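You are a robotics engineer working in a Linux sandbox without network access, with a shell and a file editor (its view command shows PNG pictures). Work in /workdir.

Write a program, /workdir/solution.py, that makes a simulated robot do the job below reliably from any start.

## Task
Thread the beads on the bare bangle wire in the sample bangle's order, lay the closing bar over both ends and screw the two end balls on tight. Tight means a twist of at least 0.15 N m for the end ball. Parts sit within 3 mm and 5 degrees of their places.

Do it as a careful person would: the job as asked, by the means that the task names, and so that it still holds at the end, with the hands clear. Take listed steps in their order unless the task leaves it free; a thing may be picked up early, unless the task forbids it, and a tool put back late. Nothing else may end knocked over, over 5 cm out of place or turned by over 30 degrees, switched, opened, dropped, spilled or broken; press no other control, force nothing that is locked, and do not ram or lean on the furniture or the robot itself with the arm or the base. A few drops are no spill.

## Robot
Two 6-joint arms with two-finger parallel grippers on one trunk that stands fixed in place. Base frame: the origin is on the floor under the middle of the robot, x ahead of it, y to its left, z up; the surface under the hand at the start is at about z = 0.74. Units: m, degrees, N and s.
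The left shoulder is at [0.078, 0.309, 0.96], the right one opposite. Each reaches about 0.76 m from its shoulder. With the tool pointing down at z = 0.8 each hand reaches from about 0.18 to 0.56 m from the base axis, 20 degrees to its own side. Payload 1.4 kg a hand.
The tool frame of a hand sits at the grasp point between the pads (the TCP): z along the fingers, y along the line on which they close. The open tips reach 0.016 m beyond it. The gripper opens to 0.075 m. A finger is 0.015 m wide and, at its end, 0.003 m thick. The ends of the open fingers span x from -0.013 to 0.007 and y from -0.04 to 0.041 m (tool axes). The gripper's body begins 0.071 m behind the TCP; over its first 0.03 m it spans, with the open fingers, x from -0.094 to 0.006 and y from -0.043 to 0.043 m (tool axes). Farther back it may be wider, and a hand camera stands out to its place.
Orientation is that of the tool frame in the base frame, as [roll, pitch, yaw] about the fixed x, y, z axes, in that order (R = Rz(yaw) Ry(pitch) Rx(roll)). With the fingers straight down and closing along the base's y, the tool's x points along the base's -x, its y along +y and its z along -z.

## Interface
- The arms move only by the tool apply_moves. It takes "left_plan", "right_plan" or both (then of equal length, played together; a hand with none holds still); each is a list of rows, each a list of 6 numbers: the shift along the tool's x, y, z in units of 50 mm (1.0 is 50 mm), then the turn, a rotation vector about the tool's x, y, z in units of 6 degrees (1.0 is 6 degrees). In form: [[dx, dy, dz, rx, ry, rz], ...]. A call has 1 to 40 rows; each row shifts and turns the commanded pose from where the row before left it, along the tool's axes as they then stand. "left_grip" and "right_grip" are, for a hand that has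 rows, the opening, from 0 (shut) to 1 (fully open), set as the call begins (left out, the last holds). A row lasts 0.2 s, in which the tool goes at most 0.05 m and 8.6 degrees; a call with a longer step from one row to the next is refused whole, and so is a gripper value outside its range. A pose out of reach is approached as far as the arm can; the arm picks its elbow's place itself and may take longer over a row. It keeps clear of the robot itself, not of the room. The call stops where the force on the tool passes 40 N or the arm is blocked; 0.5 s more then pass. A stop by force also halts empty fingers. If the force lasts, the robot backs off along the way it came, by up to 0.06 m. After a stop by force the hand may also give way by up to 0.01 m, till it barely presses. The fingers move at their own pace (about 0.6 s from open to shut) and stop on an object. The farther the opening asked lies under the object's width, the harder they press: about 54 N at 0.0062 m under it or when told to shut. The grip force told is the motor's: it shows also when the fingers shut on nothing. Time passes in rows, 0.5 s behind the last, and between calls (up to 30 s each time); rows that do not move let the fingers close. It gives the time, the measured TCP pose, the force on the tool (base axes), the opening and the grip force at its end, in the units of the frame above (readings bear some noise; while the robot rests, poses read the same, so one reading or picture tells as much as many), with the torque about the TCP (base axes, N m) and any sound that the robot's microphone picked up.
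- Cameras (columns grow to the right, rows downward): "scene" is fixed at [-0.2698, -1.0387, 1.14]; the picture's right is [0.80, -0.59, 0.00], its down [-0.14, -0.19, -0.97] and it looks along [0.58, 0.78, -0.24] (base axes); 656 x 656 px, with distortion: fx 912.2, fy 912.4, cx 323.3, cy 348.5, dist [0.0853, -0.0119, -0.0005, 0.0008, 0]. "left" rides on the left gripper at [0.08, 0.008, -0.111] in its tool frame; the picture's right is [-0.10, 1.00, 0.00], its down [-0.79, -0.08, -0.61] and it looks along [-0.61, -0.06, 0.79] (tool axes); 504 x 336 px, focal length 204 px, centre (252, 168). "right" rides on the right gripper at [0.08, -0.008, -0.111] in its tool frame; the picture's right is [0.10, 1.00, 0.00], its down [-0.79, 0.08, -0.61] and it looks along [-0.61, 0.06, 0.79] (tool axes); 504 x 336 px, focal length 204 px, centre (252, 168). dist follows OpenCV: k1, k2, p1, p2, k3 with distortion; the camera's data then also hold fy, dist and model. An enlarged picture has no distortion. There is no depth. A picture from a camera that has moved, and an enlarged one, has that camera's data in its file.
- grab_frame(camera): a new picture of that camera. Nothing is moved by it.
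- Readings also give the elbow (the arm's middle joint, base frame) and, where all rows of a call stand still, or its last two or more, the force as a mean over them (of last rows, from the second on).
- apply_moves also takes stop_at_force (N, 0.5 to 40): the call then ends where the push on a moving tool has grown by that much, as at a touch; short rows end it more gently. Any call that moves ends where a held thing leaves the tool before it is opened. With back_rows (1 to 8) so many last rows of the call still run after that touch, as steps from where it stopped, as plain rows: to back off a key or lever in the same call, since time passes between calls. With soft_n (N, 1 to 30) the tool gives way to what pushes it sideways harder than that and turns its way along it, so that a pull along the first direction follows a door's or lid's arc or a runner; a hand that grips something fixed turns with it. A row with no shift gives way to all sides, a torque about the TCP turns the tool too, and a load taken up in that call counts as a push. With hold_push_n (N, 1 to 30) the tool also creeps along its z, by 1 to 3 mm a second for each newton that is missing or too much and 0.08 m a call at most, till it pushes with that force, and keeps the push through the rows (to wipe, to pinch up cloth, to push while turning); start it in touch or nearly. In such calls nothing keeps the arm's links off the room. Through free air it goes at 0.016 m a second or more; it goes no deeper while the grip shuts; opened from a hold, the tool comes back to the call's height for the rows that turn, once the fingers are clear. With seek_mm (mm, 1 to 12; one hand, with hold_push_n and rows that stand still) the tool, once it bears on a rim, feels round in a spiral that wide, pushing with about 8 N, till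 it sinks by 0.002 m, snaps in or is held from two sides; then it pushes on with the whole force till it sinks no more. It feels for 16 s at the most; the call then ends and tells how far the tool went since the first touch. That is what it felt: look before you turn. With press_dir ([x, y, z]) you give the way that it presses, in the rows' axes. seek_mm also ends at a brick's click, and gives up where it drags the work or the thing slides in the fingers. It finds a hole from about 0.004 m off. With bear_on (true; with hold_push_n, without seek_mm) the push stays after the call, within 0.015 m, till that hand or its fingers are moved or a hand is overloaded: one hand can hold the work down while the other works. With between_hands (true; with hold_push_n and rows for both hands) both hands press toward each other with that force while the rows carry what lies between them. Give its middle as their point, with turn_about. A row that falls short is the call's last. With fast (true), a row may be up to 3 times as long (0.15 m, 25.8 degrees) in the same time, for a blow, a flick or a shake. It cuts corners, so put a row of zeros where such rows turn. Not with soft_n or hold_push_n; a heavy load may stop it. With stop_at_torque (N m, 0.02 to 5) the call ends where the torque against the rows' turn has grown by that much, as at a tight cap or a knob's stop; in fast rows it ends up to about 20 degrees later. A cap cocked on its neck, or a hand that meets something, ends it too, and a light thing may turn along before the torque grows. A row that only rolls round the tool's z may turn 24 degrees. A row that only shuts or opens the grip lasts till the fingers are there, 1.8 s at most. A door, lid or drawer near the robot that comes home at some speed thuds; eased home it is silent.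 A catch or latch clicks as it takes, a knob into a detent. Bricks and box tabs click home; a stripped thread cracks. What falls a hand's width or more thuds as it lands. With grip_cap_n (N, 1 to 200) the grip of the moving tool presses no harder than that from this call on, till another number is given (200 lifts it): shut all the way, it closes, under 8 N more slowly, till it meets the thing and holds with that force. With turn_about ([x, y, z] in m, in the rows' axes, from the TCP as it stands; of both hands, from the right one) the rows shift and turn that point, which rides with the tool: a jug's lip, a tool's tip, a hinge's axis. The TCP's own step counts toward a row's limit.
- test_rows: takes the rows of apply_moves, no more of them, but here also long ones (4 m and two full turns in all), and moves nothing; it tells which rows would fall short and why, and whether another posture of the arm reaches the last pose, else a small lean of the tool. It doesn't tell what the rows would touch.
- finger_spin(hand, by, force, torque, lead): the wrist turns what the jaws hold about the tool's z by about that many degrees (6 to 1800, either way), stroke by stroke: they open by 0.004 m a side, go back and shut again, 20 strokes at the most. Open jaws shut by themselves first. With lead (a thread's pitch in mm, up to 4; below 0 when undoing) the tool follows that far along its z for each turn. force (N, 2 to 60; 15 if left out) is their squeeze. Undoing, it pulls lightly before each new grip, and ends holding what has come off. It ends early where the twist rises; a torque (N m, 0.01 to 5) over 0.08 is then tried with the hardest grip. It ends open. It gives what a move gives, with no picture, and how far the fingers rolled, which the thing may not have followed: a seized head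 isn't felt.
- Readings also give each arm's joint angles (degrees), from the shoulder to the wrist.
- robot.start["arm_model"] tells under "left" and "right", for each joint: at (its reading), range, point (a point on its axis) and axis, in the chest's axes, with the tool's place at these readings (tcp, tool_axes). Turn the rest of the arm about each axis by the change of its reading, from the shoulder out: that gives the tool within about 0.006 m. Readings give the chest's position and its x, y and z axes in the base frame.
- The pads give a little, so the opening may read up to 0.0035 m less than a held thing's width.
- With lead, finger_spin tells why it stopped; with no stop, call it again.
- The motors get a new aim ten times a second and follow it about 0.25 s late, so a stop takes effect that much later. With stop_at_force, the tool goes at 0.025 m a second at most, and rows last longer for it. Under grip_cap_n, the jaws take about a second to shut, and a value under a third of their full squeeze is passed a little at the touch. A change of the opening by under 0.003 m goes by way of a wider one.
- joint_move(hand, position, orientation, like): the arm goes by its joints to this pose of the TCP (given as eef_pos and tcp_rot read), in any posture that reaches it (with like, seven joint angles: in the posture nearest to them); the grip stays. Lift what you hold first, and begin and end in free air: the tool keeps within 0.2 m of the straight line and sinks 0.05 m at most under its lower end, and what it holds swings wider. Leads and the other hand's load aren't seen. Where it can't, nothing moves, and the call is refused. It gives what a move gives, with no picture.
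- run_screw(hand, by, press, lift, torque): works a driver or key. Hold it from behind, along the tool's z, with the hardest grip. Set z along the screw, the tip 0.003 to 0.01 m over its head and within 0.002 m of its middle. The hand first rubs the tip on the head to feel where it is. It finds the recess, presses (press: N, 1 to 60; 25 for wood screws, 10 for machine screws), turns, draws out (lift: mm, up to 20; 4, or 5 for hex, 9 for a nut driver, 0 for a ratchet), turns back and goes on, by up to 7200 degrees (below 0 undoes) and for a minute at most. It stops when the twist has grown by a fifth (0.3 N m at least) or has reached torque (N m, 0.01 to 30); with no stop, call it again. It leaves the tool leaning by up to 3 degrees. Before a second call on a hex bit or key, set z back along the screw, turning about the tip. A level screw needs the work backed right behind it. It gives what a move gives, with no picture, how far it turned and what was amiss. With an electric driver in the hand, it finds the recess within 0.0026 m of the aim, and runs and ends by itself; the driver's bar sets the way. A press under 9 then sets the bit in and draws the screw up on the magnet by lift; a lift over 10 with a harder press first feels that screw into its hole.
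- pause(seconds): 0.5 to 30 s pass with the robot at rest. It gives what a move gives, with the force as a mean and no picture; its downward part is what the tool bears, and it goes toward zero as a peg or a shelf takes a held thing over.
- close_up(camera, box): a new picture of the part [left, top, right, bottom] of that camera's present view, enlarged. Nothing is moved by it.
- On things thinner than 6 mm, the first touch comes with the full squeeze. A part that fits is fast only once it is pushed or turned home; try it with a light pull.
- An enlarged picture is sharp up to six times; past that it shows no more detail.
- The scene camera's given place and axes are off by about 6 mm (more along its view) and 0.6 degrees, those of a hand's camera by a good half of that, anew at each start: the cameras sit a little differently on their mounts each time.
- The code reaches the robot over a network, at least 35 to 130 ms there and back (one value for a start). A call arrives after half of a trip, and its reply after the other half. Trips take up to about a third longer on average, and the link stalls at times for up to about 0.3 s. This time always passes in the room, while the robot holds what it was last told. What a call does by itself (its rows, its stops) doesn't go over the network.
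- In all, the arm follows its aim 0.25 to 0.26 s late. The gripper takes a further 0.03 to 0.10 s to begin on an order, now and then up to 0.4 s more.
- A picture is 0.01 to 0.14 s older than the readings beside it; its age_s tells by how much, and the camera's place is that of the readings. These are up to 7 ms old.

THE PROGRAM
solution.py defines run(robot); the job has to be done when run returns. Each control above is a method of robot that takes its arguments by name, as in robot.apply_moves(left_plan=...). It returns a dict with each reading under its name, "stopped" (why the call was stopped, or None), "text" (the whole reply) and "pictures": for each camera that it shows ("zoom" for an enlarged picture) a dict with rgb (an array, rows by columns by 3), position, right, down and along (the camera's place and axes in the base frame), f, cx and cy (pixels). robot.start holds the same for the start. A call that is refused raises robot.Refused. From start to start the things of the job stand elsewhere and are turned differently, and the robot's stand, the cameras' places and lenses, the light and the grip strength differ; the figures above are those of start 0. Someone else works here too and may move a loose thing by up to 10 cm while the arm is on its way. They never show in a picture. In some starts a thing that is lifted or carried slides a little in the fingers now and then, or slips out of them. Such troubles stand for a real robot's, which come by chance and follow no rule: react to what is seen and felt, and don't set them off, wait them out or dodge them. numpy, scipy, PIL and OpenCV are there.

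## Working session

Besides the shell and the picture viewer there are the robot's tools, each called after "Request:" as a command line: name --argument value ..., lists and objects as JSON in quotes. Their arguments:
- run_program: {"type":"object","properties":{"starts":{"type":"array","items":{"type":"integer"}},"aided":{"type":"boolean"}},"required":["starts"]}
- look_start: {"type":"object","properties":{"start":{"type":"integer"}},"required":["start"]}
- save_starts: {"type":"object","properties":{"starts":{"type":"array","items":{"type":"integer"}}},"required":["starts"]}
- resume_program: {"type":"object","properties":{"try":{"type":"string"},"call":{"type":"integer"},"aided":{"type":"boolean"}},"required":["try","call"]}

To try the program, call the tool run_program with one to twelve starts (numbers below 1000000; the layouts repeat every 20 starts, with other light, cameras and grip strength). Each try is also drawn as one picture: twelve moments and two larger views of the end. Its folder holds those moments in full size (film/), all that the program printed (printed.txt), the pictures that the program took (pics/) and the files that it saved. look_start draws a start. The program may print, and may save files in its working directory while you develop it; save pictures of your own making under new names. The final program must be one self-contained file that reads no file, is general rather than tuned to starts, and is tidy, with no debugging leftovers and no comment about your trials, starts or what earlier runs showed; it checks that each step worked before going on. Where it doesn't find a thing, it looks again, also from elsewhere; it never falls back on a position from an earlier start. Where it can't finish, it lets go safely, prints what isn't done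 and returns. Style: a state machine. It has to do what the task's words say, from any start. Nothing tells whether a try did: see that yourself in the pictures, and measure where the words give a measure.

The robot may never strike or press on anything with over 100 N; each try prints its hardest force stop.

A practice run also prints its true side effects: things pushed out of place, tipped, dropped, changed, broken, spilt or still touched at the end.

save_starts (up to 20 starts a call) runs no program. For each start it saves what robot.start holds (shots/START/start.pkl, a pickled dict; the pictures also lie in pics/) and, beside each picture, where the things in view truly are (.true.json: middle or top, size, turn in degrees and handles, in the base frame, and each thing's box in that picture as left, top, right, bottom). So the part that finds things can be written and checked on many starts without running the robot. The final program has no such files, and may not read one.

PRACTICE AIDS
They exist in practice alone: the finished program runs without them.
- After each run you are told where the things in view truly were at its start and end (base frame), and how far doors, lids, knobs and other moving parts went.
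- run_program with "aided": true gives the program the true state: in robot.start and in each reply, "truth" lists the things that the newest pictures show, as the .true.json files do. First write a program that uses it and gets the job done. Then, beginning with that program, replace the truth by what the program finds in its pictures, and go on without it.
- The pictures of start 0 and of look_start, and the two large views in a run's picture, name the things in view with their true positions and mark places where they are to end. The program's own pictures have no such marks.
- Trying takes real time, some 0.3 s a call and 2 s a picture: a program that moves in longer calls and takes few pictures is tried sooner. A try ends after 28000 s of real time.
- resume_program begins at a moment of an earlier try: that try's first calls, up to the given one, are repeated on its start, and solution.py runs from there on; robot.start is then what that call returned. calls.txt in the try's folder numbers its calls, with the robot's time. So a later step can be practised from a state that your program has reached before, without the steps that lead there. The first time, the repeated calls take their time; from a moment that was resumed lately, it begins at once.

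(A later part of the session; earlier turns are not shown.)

```bash
cd /workdir && cat src/47_parts.py src/48_table.py src/50_arm.py
```

```text
# ---------------------------------------------------------------- the parts and the bangle

@dataclass(eq=False)
class Part:
    """A bead (by its colour), a 'ball' or the 'bar'. The z of its frame is what points up on the wire's end."""
    kind: str
    frame: np.ndarray
    tried: list = field(default_factory=list)

    def __str__(self):
        return {'ball': 'end ball', 'bar': 'closing bar'}.get(self.kind, f'{self.kind} bead')

    @property
    def is_bead(self):
        return self.kind not in ('ball', 'bar')

    @property
    def position(self):
        return self.frame[:3, 3]

    @property
    def shape(self):
        return {'ball': BALL, 'bar': BAR}.get(self.kind, BEAD)

    @property
    def height(self):
        return {'ball': BALL_HEIGHT, 'bar': BAR_SIZE[2]}.get(self.kind, BEAD_HEIGHT)

    @property
    def depth(self):
        """How far its middle lies above the ground."""
        if self.kind == 'bar':
            return float(np.clip(self.position[2] - TABLE_Z, self.height / 2 + 0.001, 0.007))
        return self.height / 2 if abs(self.frame[2, 2]) > 0.95 else RADIUS

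    @property
    def block(self):
        if self.kind == 'bar':
            return Block(self.position, self.position[2] + self.height / 2, (0.1, 0.034), heading(self.frame[:3, 0]))
        return Block(self.position, self.position[2] + self.depth, radius=RADIUS)

    def kind_in(self, view):
        """What kind of round part a picture shows on this one's flank."""
        eye = local(self.frame, view.eye)
        flank = view.facing(place(self.frame, 0.9 * RADIUS * unit(eye * [1, 1, 0])), 0.0002, 14)
        return kind_of(np.median(tones(flank.rgb), (0, 1)) - view.table_tone, view.table_tone)

    def fit_lie(self, views):
        """Find how a round part lies: on one of its ends, on its side, or leaning on something."""
        lies = [(0, 0, 0.1)] + [(yaw, 90, 0) for yaw in range(0, 180 if self.is_bead else 360, 15)]
        lies += [(yaw, tilt, 0) for yaw in range(0, 360, 30) for tilt in (30, 60)] if self.is_bead else [(0, 180, 0)]
        found = []
        for view, point in views:
            edges = Edges(view, point, 0.012, 0.00015)
            found.append([])
            for yaw, tilt, favour in lies:
                fit = edges.find(self.shape, [upright(yaw, point, tilt)], 0.0015, tilt=10 if self.is_bead else 1)
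                shows_mouth = not self.is_bead and fit.axis @ unit(point - view.eye) > 0.45
                mouth = edges.fit(BALL_MOUTH, fit.frame, depth=1e-4).support if shows_mouth else 0
                found[-1].append((fit.support + favour * (fit.axis[2] > 0.98) + 2 * max(mouth - 0.4, 0), fit))
        best = np.sum([[score for score, _ in row] for row in found], 0).argmax()
        fit = found[0][best][1]
        tilt = np.degrees(np.arccos(fit.axis[2]))
        tilt -= wrap(tilt, 90) * (abs(wrap(tilt, 90)) < 10)
        view, point = views[0]
        self.frame = upright(heading(fit.axis), (fit.position + point) / 2, tilt)
        lowest = point[2] - self.height / 2 + self.depth - 0.002
        self.frame[:3, 3] = meet_level(view.eye, self.position - view.eye, max(self.position[2], lowest))
        return fit.support


class Bangle:
    """A bangle. Its frame lies midway between the wire's ends, with y toward the left one.

    places holds its parts in these axes, in the order in which they go on; count tells how many are on.
    """

    def __init__(self, frame):
        self.frame, self.count = frame, 0
        self.places = [Part('bead', upright(90 * end, [0, end * y, -drop], lean))
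                       for y, drop, lean in BEAD_PLACES for end in (1, -1)]
        self.places.append(Part('bar', upright(90, [0, 0, -0.01])))
        self.places += [Part('ball', upright(0, [0, end * WIRE_SPAN / 2, 0.003])) for end in (1, -1)]

    @property
    def middle(self):
        return self.frame[:3, 3]

    @property
    def yaw(self):
        return heading(self.frame[:3, 0])

    @property
    def next(self):
        return self.places[self.count]

    @property
    def has_bar(self):
        return self.count > BAR_INDEX

    @property
    def end(self):
        """Which end the next part goes on: 1 left, -1 right, 0 both."""
        return np.sign(self.next.position[1])

    @property
    def block(self):
        return Block(self.middle, self.middle[2] + 0.011, BAR_SIZE[1::-1], self.yaw)

    @property
    def corners(self):
        return place(self.frame, [(0, y, z) for y in (-0.04, 0.04) for z in (-CHARM_DROP, 0.005)])

    def tip(self, end):
        return place(self.frame, [0, end * WIRE_SPAN / 2, 0])

    def find(self, view, turns):
        """Find it in a picture, turned by about one of these angles. Returns whether the picture bears that out."""
        bare = WIRE_STUB if self.has_bar else WIRE_END
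        pieces = [(p.shape if i < self.count else WIRE_PIECE, p.frame) for i, p in enumerate(self.places)
                  if p.is_bead or i < self.count]
        pieces += [(bare, upright(0, ball.position * [1, 1, 0])) for ball in self.places[self.count:][-2:]]
        edges = Edges(view, self.corners.mean(0), 0.07, 0.00025)
        frame, sight = self.frame, unit(self.middle - view.eye)
        for angles, step, reach in ((turns, 0.004, 0.01), (range(-3, 4), 0.0015, 0.003)):
            guesses = [upright(heading(frame[:3, 0]) + angle, frame[:3, 3] + k * step * sight)
                       for angle in angles for k in (-1, 0, 1)]
            fit = edges.find(Shape.joined(pieces, frame, view), guesses, reach, keep=2, depth=0.005, tilt=1, spin=5)
            frame = upright(heading(fit.frame[:3, 0]), fit.position)
        note('wire', fit.support, frame[:3, 3] * 1e3, heading(frame[:3, 0]))
        if fit.support > 0.33:
            self.frame = frame
        return self.frame is frame

    def find_end(self, view, reach, in_front):
        """Find the bare end that the next bead goes on. Its distance from the camera follows from the span of both."""
        tips = np.array([self.tip(1), self.tip(-1)])
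        edges = [Edges(view, tip, 0.015 + reach, 0.00013, in_front) for tip in tips]
        for leeway in (reach, 0.0018):
            fits = [near.find(WIRE_END, [upright(0, tip)], leeway, depth=1e-4) for near, tip in zip(edges, tips)]
            clearer = np.argmax([fit.support for fit in fits])
            tips += fits[clearer].position - tips[clearer]
        note('ends', *[f.support for f in fits], (fits[0].position - self.tip(1)) * 1e3, (fits[1].position - self.tip(-1)) * 1e3)
        rays = np.array([fit.position - view.eye for fit in fits])
        along, sights = self.frame[:3, 1], unit(rays)
        weights = np.eye(3) + 10 * np.outer(along, along)
        design = np.vstack([weights @ (sights.T * [1, -1]), 0.12 * np.eye(2)])
        fars = np.linalg.lstsq(design, np.r_[weights @ (WIRE_SPAN * along - rays[0] + rays[1]), 0, 0], rcond=None)[0]
        left, right = view.eye + rays + fars[:, None] * sights
        note('fars', fars * 1e3, (left - right - WIRE_SPAN * along) * 1e3)
        found = (fits[0].support * fits[1].support > 0.22 and norm(left - right - WIRE_SPAN * along) < 0.0025
                 and np.abs(fars).max() < reach)
        if found:
            self.frame = shifted(self.frame, (left if self.end > 0 else right) - self.tip(self.end))
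        return found

    def part_at(self, index):
        return Part(self.places[index].kind, self.frame @ self.places[index].frame)

    def wears(self, index, view):
        """Whether a picture shows one of its parts in its place. A bead under other parts shows less of its outline."""
        part = self.part_at(index)
        size, pixel, reach = {'bar': (0.06, 0.0003, 0.003), 'ball': (0.02, 0.0002, 0.006)}.get(part.kind, (0.0175, 0.0002, 0.003))
        fit = Edges(view, part.position, size, pixel).find(part.shape, [part.frame], reach, depth=1e-4, tilt=3)
        note('check', part, fit.support, (fit.position - part.position) * 1e3, Part(part.kind, fit.frame).kind_in(view))
        least = 0.2 if part.is_bead and index < self.count else 0.4
        return fit.support > least and (not part.is_bead or Part(part.kind, fit.frame).kind_in(view) == part.kind)
# ---------------------------------------------------------------- what is where

def hand_spheres(opening):
    """Spheres that cover the fingers, and others that cover the rest of the hand: x, y, z (tool axes) and radius."""
    outline = np.array([(0.007, -0.06), (0.007, 0.016), (-0.006, 0.016), (-0.075, -0.06)])
    edge = np.concatenate([np.linspace(a, b, n) for a, b, n in zip(outline, outline[1:], (16, 4, 20))])
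    fingers = [(x, side * y, z, 0) for x, z in edge for side in (-1, 1) for y in (RADIUS + 0.002, opening / 2 + 0.0035)]
    body = [(x, y, -0.073, 0.002) for x in np.linspace(-0.092, 0.004, 6) for y in np.linspace(-0.041, 0.041, 5)]
    cube = [0.087, 0, -0.12] + np.array(list(itertools.product((-0.009, 0.009), (-0.017, 0, 0.017), (-0.009, 0.009)))) @ turn([0, 0.66, 0])
    camera = [(*corner, 0.004) for corner in cube] + [(x, 0, -0.125, 0.006) for x in (0.0, 0.02, 0.04, 0.06)]
    motor = [(-0.044, 0, z, 0.034) for z in (-0.105, -0.13)]
    return np.array(fingers), np.array(body + camera + motor)


class Table:
    """The things on the table, as last seen."""
    SURFACE = Block(TABLE_Z * UP, TABLE_Z, (4.0, 4.0))
    TRUNK = Block(np.zeros(3), 0.875, (0.33, 0.9))

    def __init__(self):
        self.cups, self.boards, self.parts = [], [], []
        self.bangle = self.sample = self.stand = None

    def find_fixtures(self, top):
        """Find the things that stay on the table."""
        stand = top.stand()
        if not (self.sample and self.sample.count):
            self.sample = Bangle(top.sample())
        self.stand, self.boards, self.cups = stand, self.boards or top.boards(), self.cups or top.cups()
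        self.bangle = self.bangle or Bangle(np.eye(4))
        self.bangle.frame[:3, 3] = [*stand.middle[:2], WIRE_TOP_Z]

    def find_parts(self, top, sightings):
        bar = None if self.bangle.has_bar else top.bar()
        if bar is not None:
            self.parts = [part for part in self.parts if part.kind != 'bar'] + [Part('bar', bar)]
        groups = group_sightings([seen for seen in sightings if self.is_loose(seen)], 0.008)
        for group in sorted(groups, key=len, reverse=True):
            if sum(seen.roundness - 0.38 for seen in group) > 0.3:
                self.add(group[0].kind, self.rest_point(group))

    @property
    def fixtures(self):
        """The tall things: cups, the bangle, and the sample with its base and its back board."""
        frame, yaw = self.sample.frame, self.sample.yaw
        return self.cups + [self.bangle.block, Block(frame[:3, 3], TABLE_Z + 0.055, (0.055, 0.112), yaw),
                            Block(place(frame, [0.008, 0, 0]), SAMPLE_TOP_Z + 0.03, (0.036, 0.1), yaw)]

    def is_loose(self, seen):
        """Whether a sighting is of a part on the table, not of something on a tall thing before it."""
        line = np.linspace(seen.at(), seen.view.eye, 100)
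        return all(b.gap(line).min() > 0 for b in self.fixtures + [p.block for p in self.parts if p.kind == 'bar'])

    def rest_point(self, group):
        on_stand = group[0].at(STAND_TOP_Z + 0.007)
        return on_stand if self.stand.beside(on_stand) < 0 else group[0].at(rest_height(group))

    def add(self, kind, point):
        if not any(norm(p.position - point) < 0.011 for p in self.parts):
            self.parts.append(Part(kind, upright(0, point)))

    def update(self, view, middle, radius):
        """Take the round parts about a place from a new picture. Returns the kinds and places of those it shows."""
        found = [(s.kind, self.rest_point([s])) for s in sight_round_parts(view)
                 if self.is_loose(s) and (s.kind != 'white' or s.roundness > 0.53)]
        self.parts = [p for p in self.parts if p.kind == 'bar' or norm(p.position - middle) > radius
                      or any(p.kind == kind and norm(p.position - point) < 0.012 for kind, point in found)]
        for kind, point in found:
            self.add(kind, point)
        return found

    def blocks(self, without=None):
        return ([self.SURFACE, self.TRUNK, self.stand] + self.fixtures + self.boards
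                + [p.block for p in self.parts if without is None or norm(p.position - without.position) > 0.01])

    def in_sight(self, eye, part):
        """Whether nothing stands between a camera and the upper half of a part."""
        line = np.linspace(part.position, eye, 60)[3:]
        return all(np.all((b.beside(line) > RADIUS) | (line[:, 2] > b.top)) for b in self.blocks(part))

    def room(self, goal, opening, part):
        """How much room the hand has when it is at a part. Down to -0.004 m it may still do."""
        fingers, rest = hand_spheres(opening)
        finger_points, rest_points = place(goal, fingers[:, :3]), place(goal, rest[:, :3])
        gaps = []
        for block in self.blocks(part):
            finger_gap, rest_gap = block.gap(finger_points).min(), (block.gap(rest_points) - rest[:, 3]).min()
            if block.top > TABLE_Z + 0.03:
                gaps.append(min(finger_gap, rest_gap) - 0.009)
            else:
                gaps.append(2 * rest_gap - 0.004)
                if block.top > part.position[2] - part.depth + 0.004:
                    gaps.append(finger_gap)
        return min(gaps)

    def admits(self, arm, goal, spare=0.01):
        """Whether an arm reaches a pose, with its wrist clear of the tall things."""
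        wrist = arm.wrist_spheres(arm.solve(goal, arm.zero, spare)[0])
        gaps = [block.gap(place(goal, wrist[:, :3])) - wrist[:, 3] for block in self.fixtures + [self.TRUNK]]
        return np.min(gaps) > 0.008 and arm.reaches(goal, spare)

    def rise(self, tool, spheres):
        """By how much a tool pose must be raised so that these spheres pass well above everything."""
        points, radii = place(tool, spheres[:, :3]), spheres[:, 3]
        return max(np.max((b.top + 0.022 + radii - points[:, 2]) * (b.beside(points) < radii + 0.03), initial=0)
                   for b in self.blocks())

    def free_spots(self, room):
        """Bare places that both hands reach easily, the handiest first."""
        spots = np.array([(x, y, TABLE_Z) for x in np.arange(0.28, 0.46, 0.02) for y in np.arange(-0.2, 0.21, 0.02)])
        spots = spots[np.all([b.beside(spots) > room for b in self.blocks()[1:]], 0)]
        return spots[np.argsort(norm(spots[:, :2] - [0.34, 0]))]
# ---------------------------------------------------------------- moving

FULL_OPENING = 0.075
GRIP_POINT = np.array([0.0025, 0.0, 0.0125])


class Arm(Chain):
    """One arm. Its soft joints stop short of their aim, so each is aimed past its goal."""
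    SLACK = np.radians([0.29, 0.45, 0.27, 0.32, 0.22, 0.2])
    LEAST_STEP = np.radians([0.06, 0.12, 0.12, 0.12, 0.12, 0.12])
    PLAY = np.radians(0.12)
    MOST_BIAS = np.radians([0.8, 1.8, 2.6, 2.2, 1.2, 1.2])
    STIFFNESS = np.array([100, 130, 130, 30, 25, 15])

    def __init__(self, robot, side, shared):
        super().__init__(robot.start, side)
        self.robot, self.shared = robot, shared
        self.sign = 1 if side == 'left' else -1
        self.aim = self.read_pose(robot.start)
        self.bias, self.doubt = np.zeros(6), 6.0
        self.picture = robot.start['pictures'][side]
        self.opening = FULL_OPENING
        self._joints = (robot.start, self.read_joints(robot.start))

    @property
    def reading(self):
        return self.shared['reading']

    @property
    def joints(self):
        """The joint angles. The first joint has some play, within which the arm stays where it was."""
        if self._joints[0] is not self.reading:
            q = self.read_joints(self.reading)
            q[0] = np.clip(self._joints[1][0], q[0] - self.PLAY, q[0] + self.PLAY)
            self._joints = (self.reading, q)
        return self._joints[1]

    @property
    def here(self):
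        return self.true(self.joints)

    @property
    def width(self):
        return self.reading[self.side + '_width']

    def send(self, aims, opening=None, step=0.03, swing=7.0, rest=0, **options):
        """Move the commanded pose along straight lines through the aims. Returns whether a torque stopped it."""
        rows, start = [], self.aim
        for end in aims:
            twist, shift = turn_vector(start[:3, :3].T @ end[:3, :3]), end[:3, 3] - start[:3, 3]
            count = int(np.ceil(max(norm(shift) / step, np.degrees(norm(twist)) / swing, 1)))
            for i in range(count):
                axes = start[:3, :3] @ turn(twist * i / count)
                rows.append((np.r_[shift @ axes / 0.05, np.degrees(twist) / 6] / count).tolist())
            start = end
        rows += [[0.0] * 6] * rest
        if opening is not None:
            options[self.side + '_grip'], self.opening = opening / FULL_OPENING, opening
        for first in range(0, len(rows), 40):
            self.shared['reading'] = self.robot.apply_moves(**{self.side + '_plan': rows[first:first + 40]}, **options)
            stopped = self.reading['stopped']
            if stopped:
                self.aim = self.read_pose(self.reading)
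                if 'torque' in stopped:
                    return True
                raise Trouble(stopped)
            if 'out of reach' in self.reading['text'] or 'leant on' in self.reading['text']:
                self.stay()
                raise Trouble(f'the {self.side} hand fell short of its aim')
        self.aim = start
        return False

    def stay(self):
        """Make the pose that the arm has got to its commanded one."""
        self.aim, self.doubt = self.read_pose(self.reading), 6.0
        position, orientation, angles = (self.reading[self.side + key] for key in ('_eef_pos', '_tcp_rot', '_joint angles'))
        self.shared['reading'] = self.robot.joint_move(hand=self.side, position=position, orientation=orientation, like=angles)

    def move(self, *goals, free=True, press=0.0, **options):
        """Bring the true tool through the goals. In free air, what it misses the last one by corrects the bias."""
        aims, q = [], self.joints
        first = q
        for goal in goals:
            before, q = q, self.solve(goal, q)[0]
            way = np.clip((q - before) / self.LEAST_STEP, -1, 1)
            strain = -press * self.jacobian(q, GRIP_POINT)[2] / self.STIFFNESS
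            aims.append(self.nominal(q + way * self.SLACK + strain - self.bias))
        stopped = self.send(aims, **options)
        self.doubt = min(self.doubt + 0.15 + (np.abs(q - first).max() / 0.15) ** 2, 6.0)
        if free and not stopped:
            miss = self.joints - q
            if np.abs(miss).max() > np.radians(8):
                self.stay()
                raise Trouble(f'the {self.side} arm is held up')
            self.doubt += 6.0 * (np.abs(miss).max() > np.radians(0.8))
            self.doubt /= 1 + self.doubt
            self.bias = np.clip(self.bias + self.doubt * miss, -self.MOST_BIAS, self.MOST_BIAS)
        return stopped

    def settle(self, goal, within, tries=5):
        """Move to a pose in free air till the tool rests that near it sideways."""
        for _ in range(tries):
            self.move(goal, step=0.006)
            miss = place(self.here, GRIP_POINT) - place(goal, GRIP_POINT)
            if norm(miss * [1, 1, 0.6]) < within:
                return
        if norm(miss) > within + 0.004:
            raise Trouble(f'the {self.side} hand does not get to its place')

    def nudge(self, shift, **options):
        return self.move(shifted(self.here, shift), **options)

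    def grip(self, opening, **options):
        return self.send([], opening, rest=1, **options)

    def look(self, box):
        picture = self.robot.close_up(camera=self.side, box=[float(b) for b in box])['pictures']['zoom']
        return HandView(picture, self, self.joints)

    def look_at(self, points, margin=0.015):
        """A picture, as much enlarged as is of use, of some points with a margin round them."""
        view, points = HandView(self.picture, self, self.joints), np.reshape(points, (-1, 3))
        size, pixels = np.array(view.rgb.shape[1::-1]), view.project(points)
        border = margin * view.focal / local(view.frame, points)[:, 2].min()
        half = size * np.clip(((np.ptp(pixels, axis=0) + 2 * border) / size).max(), 1 / 6, 1) / 2
        middle = np.clip((pixels.min(0) + pixels.max(0)) / 2, half, size - half)
        return self.look(np.r_[middle - half, middle + half])
```

```bash
cd /workdir && cat src/60_survey.py src/65_plan.py; cat dev.py exp.py drop.py quick.py build.py
```

```text
# ---------------------------------------------------------------- ways through the air

# Heading, pitch and place of the left hand for the look over the table; the right hand mirrors them.
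SURVEY = [(0, -5, (0.30, 0.30, 1.00)), (0, 8, (0.46, 0.30, 0.98)), (0, 25, (0.53, 0.30, 0.98)),
          (-30, 22, (0.46, 0.08, 1.00)), (-25, 52, (0.42, 0.14, 1.00)), (-25, 35, (0.36, 0.14, 1.00)),
          (-45, 0, (0.31, 0.08, 1.00))]


def park_pose(arm):
    return pose(tool_rotation(arm.sign * 25, 10), [0.27, arm.sign * 0.42, 1.0])


def survey_views(arms, swing):
    """Pictures of the whole table. With a swing (degrees) about the arms' feet they are taken from elsewhere."""
    views = []
    for arm in arms:
        arm.move(park_pose(arm), opening=FULL_OPENING)
    for arm in arms:
        swung = upright(arm.sign * swing, arm.foot) @ upright(0, -arm.foot)
        for yaw, pitch, position in SURVEY:
            arm.move(swung @ pose(tool_rotation(arm.sign * yaw, pitch), np.multiply(position, [1, arm.sign, 1])), rest=1)
            views += [arm.look(box) for box in ([0, 0, 270, 180], [234, 0, 504, 180])]
        arm.table_tone = measure_table_tone([v for v in views if v.chain is arm])
        arm.move(park_pose(arm))
    return views


def view_poses(arms, table, part, elevations):
    """Arms, with poses above all things, whose cameras see a part clear of the fingers."""
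    for arm in sorted(arms, key=lambda a: norm(a.foot - part.position)):
        for swing, elevation in itertools.product((0, -30, 30, -60, 60), elevations):
            yaw = arm.bearing(part.position) + swing
            rotation = tool_rotation(yaw, 72 - elevation)
            eye, sight = rotation @ arm.mount[:3, 3], tool_rotation(yaw, 90 - elevation)[:, 2]
            goal = pose(rotation, part.position - eye + sight * (CLEAR_Z + eye[2] - part.position[2]) / sight[2])
            if table.in_sight(goal[:3, 3] + eye, part) and arm.reaches(goal):
                yield arm, goal


def front_poses(arms, bangle, pitch):
    """Arms, with poses, whose cameras see a whole bangle from before it: the less the pitch, the more from above."""
    for back, arm, swing in itertools.product((0, 0.06, 0.14), arms, (0, -15, 15, -30, 30)):
        rotation = tool_rotation(bangle.yaw + swing, pitch)
        goal = pose_with(rotation, [0.024, 0, 0.071], bangle.middle - back * level(bangle.yaw + swing))
        if arm.reaches(goal):
            yield arm, goal


def way_to(arm, goal, table, load=None):
    """Poses that lead a hand to a goal, in one arch over whatever lies between."""
    first, last = arm.joints, arm.solve(goal, arm.zero)[0]
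    spheres = np.concatenate([*hand_spheres(arm.opening), np.zeros((0, 4)) if load is None else load])
    coarse = np.array([arm.true(q) for q in np.linspace(first, last, 6)])
    lengths = [max(norm(b[:3, 3] - a[:3, 3]) / 0.027, norm(turn_vector(a[:3, :3].T @ b[:3, :3])) / 0.11)
               for a, b in zip(coarse, coarse[1:])]
    postures = np.linspace(first, last, 2 + int(sum(lengths)))
    poses = [arm.true(q) for q in postures]
    heights = np.array([p[2, 3] + table.rise(p, np.r_[spheres, arm.wrist_spheres(q)]) for p, q in zip(poses, postures)])
    heights = np.minimum(np.maximum.accumulate(heights), np.maximum.accumulate(heights[::-1])[::-1])
    return [arm.true(arm.solve(shifted(p, (z - p[2, 3]) * UP), q, spare=0.012)[0]) for p, z, q in zip(poses, heights, postures)]
# ---------------------------------------------------------------- choosing grasps

PICK_PITCHES = (-35, -20, 0, 20, 25, 30, 35, 40, 45, 50, 53)
RELEASE_PITCHES = np.arange(-35, 51)


class Grasp:
    """How a hand holds a part, or is to: frame is the part's, in the tool's axes, with its x ahead of the hand."""

    def __init__(self, arm, part, rotation, point):
        self.arm, self.part, self.rotation, self.point = arm, part, rotation, point
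        self.opening = self.frame = None
        self.saw(pose(rotation.T @ part.frame[:3, :3], point))

    def saw(self, frame):
        axis = frame[:3, 2]
        if self.part.kind != 'ball' and axis[0] + axis[2] > 0:
            axis = -axis
        across = frame[:3, 1] * np.sign(frame[1, 1]) if self.part.kind == 'bar' else np.array([1e-3, 1, 0])
        ahead = unit(np.cross(np.clip(across, -0.025, [0.025, 1, 0.025]), axis))
        between_pads = np.clip(frame[:3, 3], [-1, -0.001, -1], [1, 0.001, 1])
        self.frame = pose(np.transpose([ahead, np.cross(axis, ahead), axis]), between_pads)

    @property
    def held_at(self):
        return self.arm.here @ self.frame

    def tool_over(self, height):
        """The tool pose so high over the one that takes the part where it lies."""
        return pose_with(self.rotation, self.point, self.part.position + height * UP)

    def tool_for(self, yaw, position):
        """The tool pose that holds the part upright at a position."""
        return upright(yaw, position) @ np.linalg.inv(self.frame)

    def release(self):
        """How many more grasps the part needs if it is set down as well as can be, and the pitch for that."""
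        ups = -level(RELEASE_PITCHES)[:, :2] @ self.frame[[2, 0], 2]
        ups = ups if self.part.kind == 'ball' else np.abs(ups)
        if ups.max() > 0.96:
            return 1, RELEASE_PITCHES[ups.argmax()]
        if np.abs(ups).min() < 0.14:
            return 2, RELEASE_PITCHES[np.abs(ups).argmin()]
        return 3, RELEASE_PITCHES[np.abs(ups).argmax()]

    def delivery(self, bangle, attempt=0):
        """A heading from which the hand can put the part on the wire, another for each attempt; or None.

        Round parts come best from before the other end: the span of the ends then gives the truest distance.
        The bar must be held so that the camera sees its top.
        """
        x, y, z = self.frame[:3, 2]
        if not (15 <= np.degrees(np.arctan2(-x, -z)) <= (47 if self.part.kind == 'bar' else 58) and abs(y) < 0.25):
            return None
        over = bangle.tip(bangle.end) + 0.035 * UP
        angles = np.array([90, -90]) if self.part.kind == 'bar' else bangle.end * np.array([20, 10, 30, 0, 40, -10, 50])
        for yaw in bangle.yaw + np.roll(angles, -attempt):
            if all(self.arm.reaches(self.tool_for(yaw - stroke, over)) for stroke in {0, 45 * (self.part.kind == 'ball')}):
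                return yaw
        return None


def grip_point(pitch, depth):
    """Where a part's middle sits on the pads (tool axes) when their lowest corner is so far below it."""
    sine, cosine = abs(np.sin(np.radians(pitch))), np.cos(np.radians(pitch))
    inward = min(depth / (sine + cosine), 0.0048)
    across = min((depth - inward * cosine) / max(sine, 1e-3), 0.005) if pitch else 0.0065
    return np.array([0.007 - across if pitch > 0 else across - 0.006, 0, 0.016 - inward])


def grasp_options(arms, part):
    """Ways to take a part: what speaks against each, how many more grasps it leaves to do, and the grasp.

    The bar sets the hand's heading, so there the hand may lean sideways to reach farther.
    """
    step, leans = (180, (0, 4, 8)) if part.kind == 'bar' else (10, (0,))
    yaws = heading(part.frame[:3, 0]) + np.arange(0, 360, step)
    for arm, yaw, pitch, lean in itertools.product(arms, yaws, PICK_PITCHES, np.radians(leans)):
        swing, far = wrap(yaw - arm.bearing(part.position)), norm((part.position - arm.foot)[:2])
        if abs(swing) < 125 and far < 0.53 + 0.26 * (np.sin(np.radians(pitch)) * np.cos(np.radians(swing)) + lean):
            rotation = turn(-np.sign(swing) * lean * level(yaw)) @ tool_rotation(yaw, pitch)
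            grasp = Grasp(arm, part, rotation, grip_point(pitch, part.depth - 0.0005 - 0.01 * lean))
            tried = sum(np.exp(-norm(turn_vector(r.T @ rotation)) / 0.3) for r in part.tried)
            cost = abs(swing) / 40 + abs(pitch - 38) / 15 + 20 * (max(far - 0.5, 0) + lean) + 4 * tried
            more = grasp.release()[0]
            yield from ((cost + 10 * n, n, grasp) for n in ((0, 1) if more == 1 else (more,)))


def plan_grasp(arms, table, part, most=3):
    """The best grasp of a part after which it needs at most so many more, or None."""
    best, least, deliverable = None, np.inf, {}
    for cost, more, grasp in sorted(grasp_options(arms, part), key=lambda option: option[0]):
        if more > most or cost >= least:
            continue
        arm, goal = grasp.arm, grasp.tool_over(0.0)
        key = (arm, *np.round(grasp.frame[:3, 2], 2))
        if not more and key not in deliverable:
            deliverable[key] = grasp.delivery(table.bangle) is not None
        if not (more or deliverable[key]):
            continue
        cost += 3 * (not table.in_sight(place(goal, arm.mount[:3, 3]), part))
        for opening, narrow in ((0.032, 0), (0.024, 1)):
            room = table.room(goal, opening, part)
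            total = cost + narrow + (max(0.007 - room, 0) / 0.002) ** 2
            if room > -0.004 and total < least and table.admits(arm, goal, spare=0.005):
                best, least, grasp.opening = grasp, total, opening
    return best


def plan_drag(arms, table, part):
    """An arm, its pose with the lower open finger hooked over a part, and a shift that brings the part nearer."""
    for arm in sorted(arms, key=lambda a: norm(a.foot - part.position)):
        for pitch, swing, roll in itertools.product((60, 68, 76), (0, -10, 10, -25, 25, -40, 40), (90, -90)):
            yaw = arm.bearing(part.position) + swing
            finger = np.array([0, -np.sign(roll) * (FULL_OPENING / 2 + 0.003), 0.008])
            goal = pose_with(tool_rotation(yaw, pitch, roll), finger, part.position + part.depth * UP + 0.005 * level(yaw))
            shift = -0.04 * level(yaw)
            if (all(table.room(shifted(goal, t * shift), FULL_OPENING, part) > -0.004 for t in (0, 0.5, 1))
                    and all(table.admits(arm, shifted(goal, by), spare=0.005) for by in (0.01 * UP, shift))):
                return arm, goal, shift
    raise Trouble(f'the {part} is out of reach')


class Swing:
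    """The widest clockwise swing of a hand round a ball on the wire.

    The hand's errors change along the swing, so the ball's place is kept for each heading.
    """
    PITCH = 35
    POINT = np.array([0.002, 0, 0.0105])

    def __init__(self, arms, ball):
        self.curve = np.array([ball])
        swings = [(arm, [yaw for yaw in arm.bearing(ball) + np.arange(72, -73, -8)
                         if arm.reaches(self.tool_at(yaw, 0.005), spare=0.015)]) for arm in arms]
        self.arm, yaws = max(swings, key=lambda swing: len(swing[1]) - norm(swing[0].foot - ball))
        if len(yaws) < 5:
            raise Trouble('no hand can swing round the end ball')
        self.first, self.last = yaws[0], yaws[-1]

    def ball_at(self, yaw):
        return np.polyval(self.curve, yaw)

    def saw(self, yaw, ball):
        self.curve[-1] += ball - self.ball_at(yaw)

    def tool_at(self, yaw, above=0.0, point=POINT):
        return pose_with(tool_rotation(yaw, self.PITCH), point, self.ball_at(yaw) + above * UP)


def plan_set_down(arms, table, grasp, regrasp):
    """A tool pose that lays the held part on the table; for a regrasp, so that the next grasp is a better one."""
    more, pitch = grasp.release()
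    fallback = None
    for spot in table.free_spots(0.06 if grasp.part.kind == 'bar' else 0.035)[:12]:
        for swing in sorted(range(-120, 121, 15), key=abs):
            rotation = tool_rotation(grasp.arm.bearing(spot) + swing, pitch)
            laid = Part(grasp.part.kind, pose(rotation @ grasp.frame[:3, :3], spot))
            laid.frame[2, 3] += laid.depth
            goal = pose_with(rotation, grasp.frame[:3, 3], laid.position)
            if table.room(goal, 0.032, laid) > 0 and all(table.admits(grasp.arm, shifted(goal, z * UP)) for z in (0, 0.02)):
                if not regrasp or plan_grasp(arms, table, laid, more - 1):
                    return goal
                fallback = goal if fallback is None else fallback
    if fallback is None:
        raise Trouble(f'there is no place to set the {grasp.part} down')
    return fallback
import pickle, time, warnings
warnings.filterwarnings('ignore', 'Gimbal')
np.set_printoptions(precision=2, suppress=True, linewidth=200, floatmode='fixed', sign=' ')
LOG = []
TEXT = open('trace.txt', 'w')
def note(*a):
    _print(f'[{len(LOG) - 1}]', *[round(float(x), 3) if isinstance(x, (float, np.floating)) else x for x in a], file=TEXT, flush=True)
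_print = print
def print(*a):
    note('##', *a); _print(*a)
def keep(tag, v, **kw):
    v.entry = dict(tag=tag, rgb=cv2.imencode('.jpg', v.rgb, [cv2.IMWRITE_JPEG_QUALITY, 98, cv2.IMWRITE_JPEG_SAMPLING_FACTOR, cv2.IMWRITE_JPEG_SAMPLING_FACTOR_444])[1], focal=v.focal, centre=v.centre, frame=v.frame, tool=getattr(v, 'tool', None),
                   tone=v.table_tone if hasattr(v, 'chain') else None, fits=[], **kw)
    LOG.append(v.entry)
    return v
def scene(robot, tag, X, size=0.035):
    p = robot.start['pictures']['scene']; v = View(p['rgb'], p['f'], [p['cx'], p['cy']], camera_pose(p))
    h = size * v.focal / norm(X - v.eye); u = np.clip(v.project(X), h, 656 - h)
    z = robot.close_up(camera='scene', box=[float(a) for a in np.r_[u - h, u + h]])['pictures']['zoom']
    return keep('S ' + tag, View(z['rgb'], z['f'], [z['cx'], z['cy']], camera_pose(z)))
import sys
def _caller():
    f = sys._getframe(2)
    while f.f_code.co_name in ('look_at', '<listcomp>', '<genexpr>', '<lambda>'): f = f.f_back
    return f.f_code.co_name
_look = Arm.look
def _look2(self, box):
    return keep(self.side[0] + ' ' + _caller(), _look(self, box), joints=self.joints, width=self.width, side=self.side)
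Arm.look = _look2
_fit = Edges.fit
def _fit2(self, shape, frame, **kw):
    f = _fit(self, shape, frame, **kw)
    name = ([k for k in ('BEAD', 'BALL', 'BAR', 'WIRE_END', 'BALL_MOUTH') if globals()[k] is shape] + ['JOINED'])[0]
    if hasattr(self.view, 'entry') and name != 'BALL_MOUTH':
        e = self.view.entry
        e['fits'].append((name, e['frame'] @ np.linalg.inv(self.view.frame) @ f.frame, f.support))
        if f.support >= max(s for n, _, s in e['fits'] if n == name):
            e.setdefault('dots', {})[name] = (f.support, self.view.project(place(f.frame, shape.points[shape.seen_from(local(f.frame, self.view.eye))])).astype(np.float32))
    return f
Edges.fit = _fit2
MOVES = []
_move = Arm.move
def _move2(self, *goals, **kw):
    q0 = self.joints; b = self.bias.copy()
    r = _move(self, *goals, **kw)
    MOVES.append((self.side, len(goals), kw.get('free', True), q0, self.solve(goals[-1], self.joints)[0], self.joints, b, (self.here - goals[-1])[:3, 3]))
    extra = [l for l in self.reading['text'].split('\n') if l and not l.startswith(('clock', 'left_', 'right_', 'chest', 'left joints', 'right joints', 'stops so far'))]
    if extra: note('!!', _caller(), ' | '.join(extra)[:200])
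    return r
Arm.move = _move2
import functools, base64, traceback
CALLS = [0]
class Counted:
    def __init__(self, robot): self._r = robot; self.start = robot.start; self.Refused = robot.Refused
    def __getattr__(self, k):
        f = getattr(self._r, k)
        def g(**kw):
            CALLS[0] += 1
            return f(**kw)
        return g
def plain(x, seen):
    if isinstance(x, Arm): return ('@arm', x.side)
    if type(x).__name__ in ('Part', 'Block', 'Bangle', 'Table', 'Grasp', 'Swing'):
        if id(x) in seen: return ('@ref', id(x))
        seen.add(id(x)); return ('@obj', type(x).__name__, id(x), {k: plain(v, seen) for k, v in vars(x).items()})
    if isinstance(x, list): return [plain(v, seen) for v in x]
    return x
def unplain(x, job, seen):
    if isinstance(x, list): return [unplain(v, job, seen) for v in x]
    if isinstance(x, tuple) and len(x) and isinstance(x[0], str) and x[0].startswith('@'):
        if x[0] == '@arm': return [a for a in job.arms if a.side == x[1]][0]
        if x[0] == '@ref': return seen[x[1]]
        o = seen[x[2]] = object.__new__(globals()[x[1]])
        for k, v in x[3].items(): vars(o)[k] = unplain(v, job, seen)
        return o
    return x
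SNAPS = []
ARM_KEYS = ('errors', 'table_tone', 'aim', 'bias', 'doubt', 'opening', 'given_mount', 'zero', 'points', 'axes', 'tool', 'foot')
def snap(job, name):
    seen = set()
    pic = {k: (v if k != 'rgb' else v.shape) for k, v in job.arms[0].picture.items()}, {k: (v if k != 'rgb' else v.shape) for k, v in job.arms[1].picture.items()}
    SNAPS.append((CALLS[0], name, pickle.dumps(dict(state=name, pic=pic, job={k: plain(v, seen) for k, v in vars(job).items() if k not in ('robot', 'arms') and not callable(v)}, arms=[{k: getattr(a, k) for k in ARM_KEYS} for a in job.arms]))))
T0 = time.time()
def traced(f):
    @functools.wraps(f)
    def g(self):
        if sys._getframe(1).f_code.co_name == 'run':
            note('>>', f.__name__, f'call {CALLS[0]} snap {len(SNAPS)} t={self.arm.reading["clock"]:.0f} real={time.time() - T0:.0f}', self.bangle.count if self.bangle else '')
            snap(self, f.__name__)
            if STOP(self, f.__name__): return None
        return f(self)
    return g
STOP = lambda job, name: False
RESUME = None
def run(robot):
    for k, f in list(vars(Job).items()):
        if callable(f) and f.__code__.co_argcount == 1 and not f.__code__.co_flags & 12: setattr(Job, k, traced(f))
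    robot = Counted(robot)
    try:
        if RESUME:
            d = pickle.loads(base64.b64decode(RESUME)); seen = {}
            robot.start = dict(robot.start, pictures={s: dict(p, rgb=np.zeros(p['rgb'], np.uint8)) for s, p in zip(('left', 'right'), d['pic'])})
            if 'left_eef_pos' not in robot.start: robot.start = dict(robot.pause(seconds=0.5), arm_model=robot.start['arm_model'], pictures=robot.start['pictures'])
            job = Job(robot)
            for a, v in zip(job.arms, d['arms']): vars(a).update(v)
            for k, v in d['job'].items(): setattr(job, k, unplain(v, job, seen))
            job.run(getattr(job, globals().get('STATE') or d['state']))
        else:
            job = Job(robot); job.run(job.survey)
    except Exception:
        print('\n'.join(l[:160] for l in traceback.format_exc().split('\n') if '^^' not in l)[-900:])
    finally:
        pickle.dump(MOVES, open('moves.pkl', 'wb'))
        pickle.dump(LOG, open('log.pkl', 'wb'))
        pickle.dump(SNAPS, open('snaps.pkl', 'wb'))

HANDS = np.array([[0.2829, 0.4316, 1.0017, 0.3206, -0.2312, 1.0036], [0.2829, 0.4341, 1.0008, 0.2953, -0.1559, 1.0034], [0.2806, 0.1823, 1.0034, 0.2712, -0.4457, 1.0021], [0.3076, 0.2408, 1.0039, 0.2865, -0.4233, 1.0025], [0.2194, 0.5041, 1.0032, 0.2653, -0.0615, 1.0036], [0.2902, 0.4146, 1.0023, 0.3196, -0.2734, 1.0054], [0.2741, 0.4441, 1.0015, 0.2989, -0.155, 1.0053], [0.2792, 0.4407, 1.0045, 0.2907, -0.1678, 1.0031], [0.2642, 0.0732, 1.0038, 0.2852, -0.1736, 1.0036], [0.2795, 0.437, 1.0024, 0.2407, -0.4864, 1.0034], [0.2498, 0.4748, 1.0281, 0.2609, -0.0829, 1.0257], [0.2999, 0.2563, 1.0251, 0.2634, -0.0705, 1.0037], [0.3077, 0.1284, 1.0039, 0.2639, -0.4654, 1.0052], [0.259, 0.4629, 1.0012, 0.3018, -0.1425, 1.0036], [0.3186, 0.2332, 1.0038, 0.2832, -0.431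, 1.0028], [0.262, 0.0826, 1.0038, 0.2704, -0.1964, 1.0344], [0.326, 0.2243, 1.0036, 0.269, -0.0633, 1.0028], [0.2696, 0.4523, 1.0028, 0.2533, -0.4723, 1.0305], [0.2765, 0.4382, 1.0004, 0.322, -0.2283, 1.0037], [0.3085, 0.1328, 1.0038, 0.3016, -0.1421, 1.0032]])
def layout(job): return -1 if RESUME else int(norm(HANDS - np.r_[job.robot.start['left_eef_pos'], job.robot.start['right_eef_pos']]).argmin())
def _stop(job, name):
    return job.troubles > 9
STOP = _stop
def true_offset(job):
    t = job.arm.reading.get('truth')
    if not t: return None
    t = t['things'] if isinstance(t, dict) and 'things' in t else t
    if isinstance(t, dict): t = [x for v in t.values() for x in (v['things'] if isinstance(v, dict) else v)]
    w = [x for x in t if 'bare bangle' in x['name']]
    if not w: return 'nowire'
    tip = np.r_[w[0]['centre'][:2], WIRE_TOP_Z] + job.bangle.end * 0.036 * level(90 + wrap(w[0]['yaw'] - 90, 180))
    b = min((x for x in t if 'bead' in x['name'] or 'ball' in x['name'] or 'closing' in x['name']), key=lambda x: norm(x['centre'] - tip))
    return local(upright(job.yaw, tip + job.part.height / 2 * UP), b['centre']) * 1e3, b.get('tilt')
_note = note
def note(*a):
    _note(*a)
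    if a and isinstance(a[0], str) and a[0] == '  sunk':
        f = sys._getframe(1)
        while not isinstance(f.f_locals.get('self'), Job): f = f.f_back
        try:
            t = true_offset(f.f_locals['self'])
            if t: _note('  true', *t)
        except Exception as e: _note('  true?', repr(e))
_settle = Arm.settle
def _settle2(self, *a, **k):
    _settle(self, *a, **k)
    f = sys._getframe(1)
    if f.f_code.co_name in ('thread', 'start_ball'):
        note('  above'); note('  sunk', f.f_locals['self'].off_wire())
Arm.settle = _settle2
DROPS = {3, 9, 12, 14}
_travel = Job.travel
def travel(self, arm, goal, opening=None):
    if self.holding and self.bangle.count in DROPS and sys._getframe(1).f_code.co_name == 'line_up':
        DROPS.discard(self.bangle.count)
        ends = BAR_HOLES if self.part.kind == 'bar' else np.zeros((1, 3))
        way = way_to(arm, goal, self.table, np.c_[place(self.grasp.frame, ends), np.full(len(ends), 0.01)])
        k = int(np.random.default_rng(int(arm.reading['clock'] * 10)).uniform(0, 0.9) * len(way))
        if k: arm.move(*way[:k])
        note('DROP', self.part, self.grasp.held_at[:3, 3] * 1e3)
        arm.grip(0.026); arm.grip(0.0)
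        raise Trouble('the held thing left the tool')
    return _travel(self, arm, goal, opening)
Job.travel = travel
def run_down(self):
    self.stroke(180, 8, TURNING_GRIP_N, SEAT_TWIST_NM)
    self.arm.nudge(0.03 * UP, step=0.01)
    return self.check
Job.run_down = run_down
import glob,sys
parts=[open(f).read().strip('\n') for f in sorted(glob.glob('/workdir/src/*.py'))]
open('/workdir/core.py','w').write('\n\n\n'.join(parts)+'\nnote=print\n')
open('/workdir/solution.py','w').write('\n\n\n'.join(parts+[open(f).read().strip('\n') for f in sys.argv[1:]])+'\n')
```

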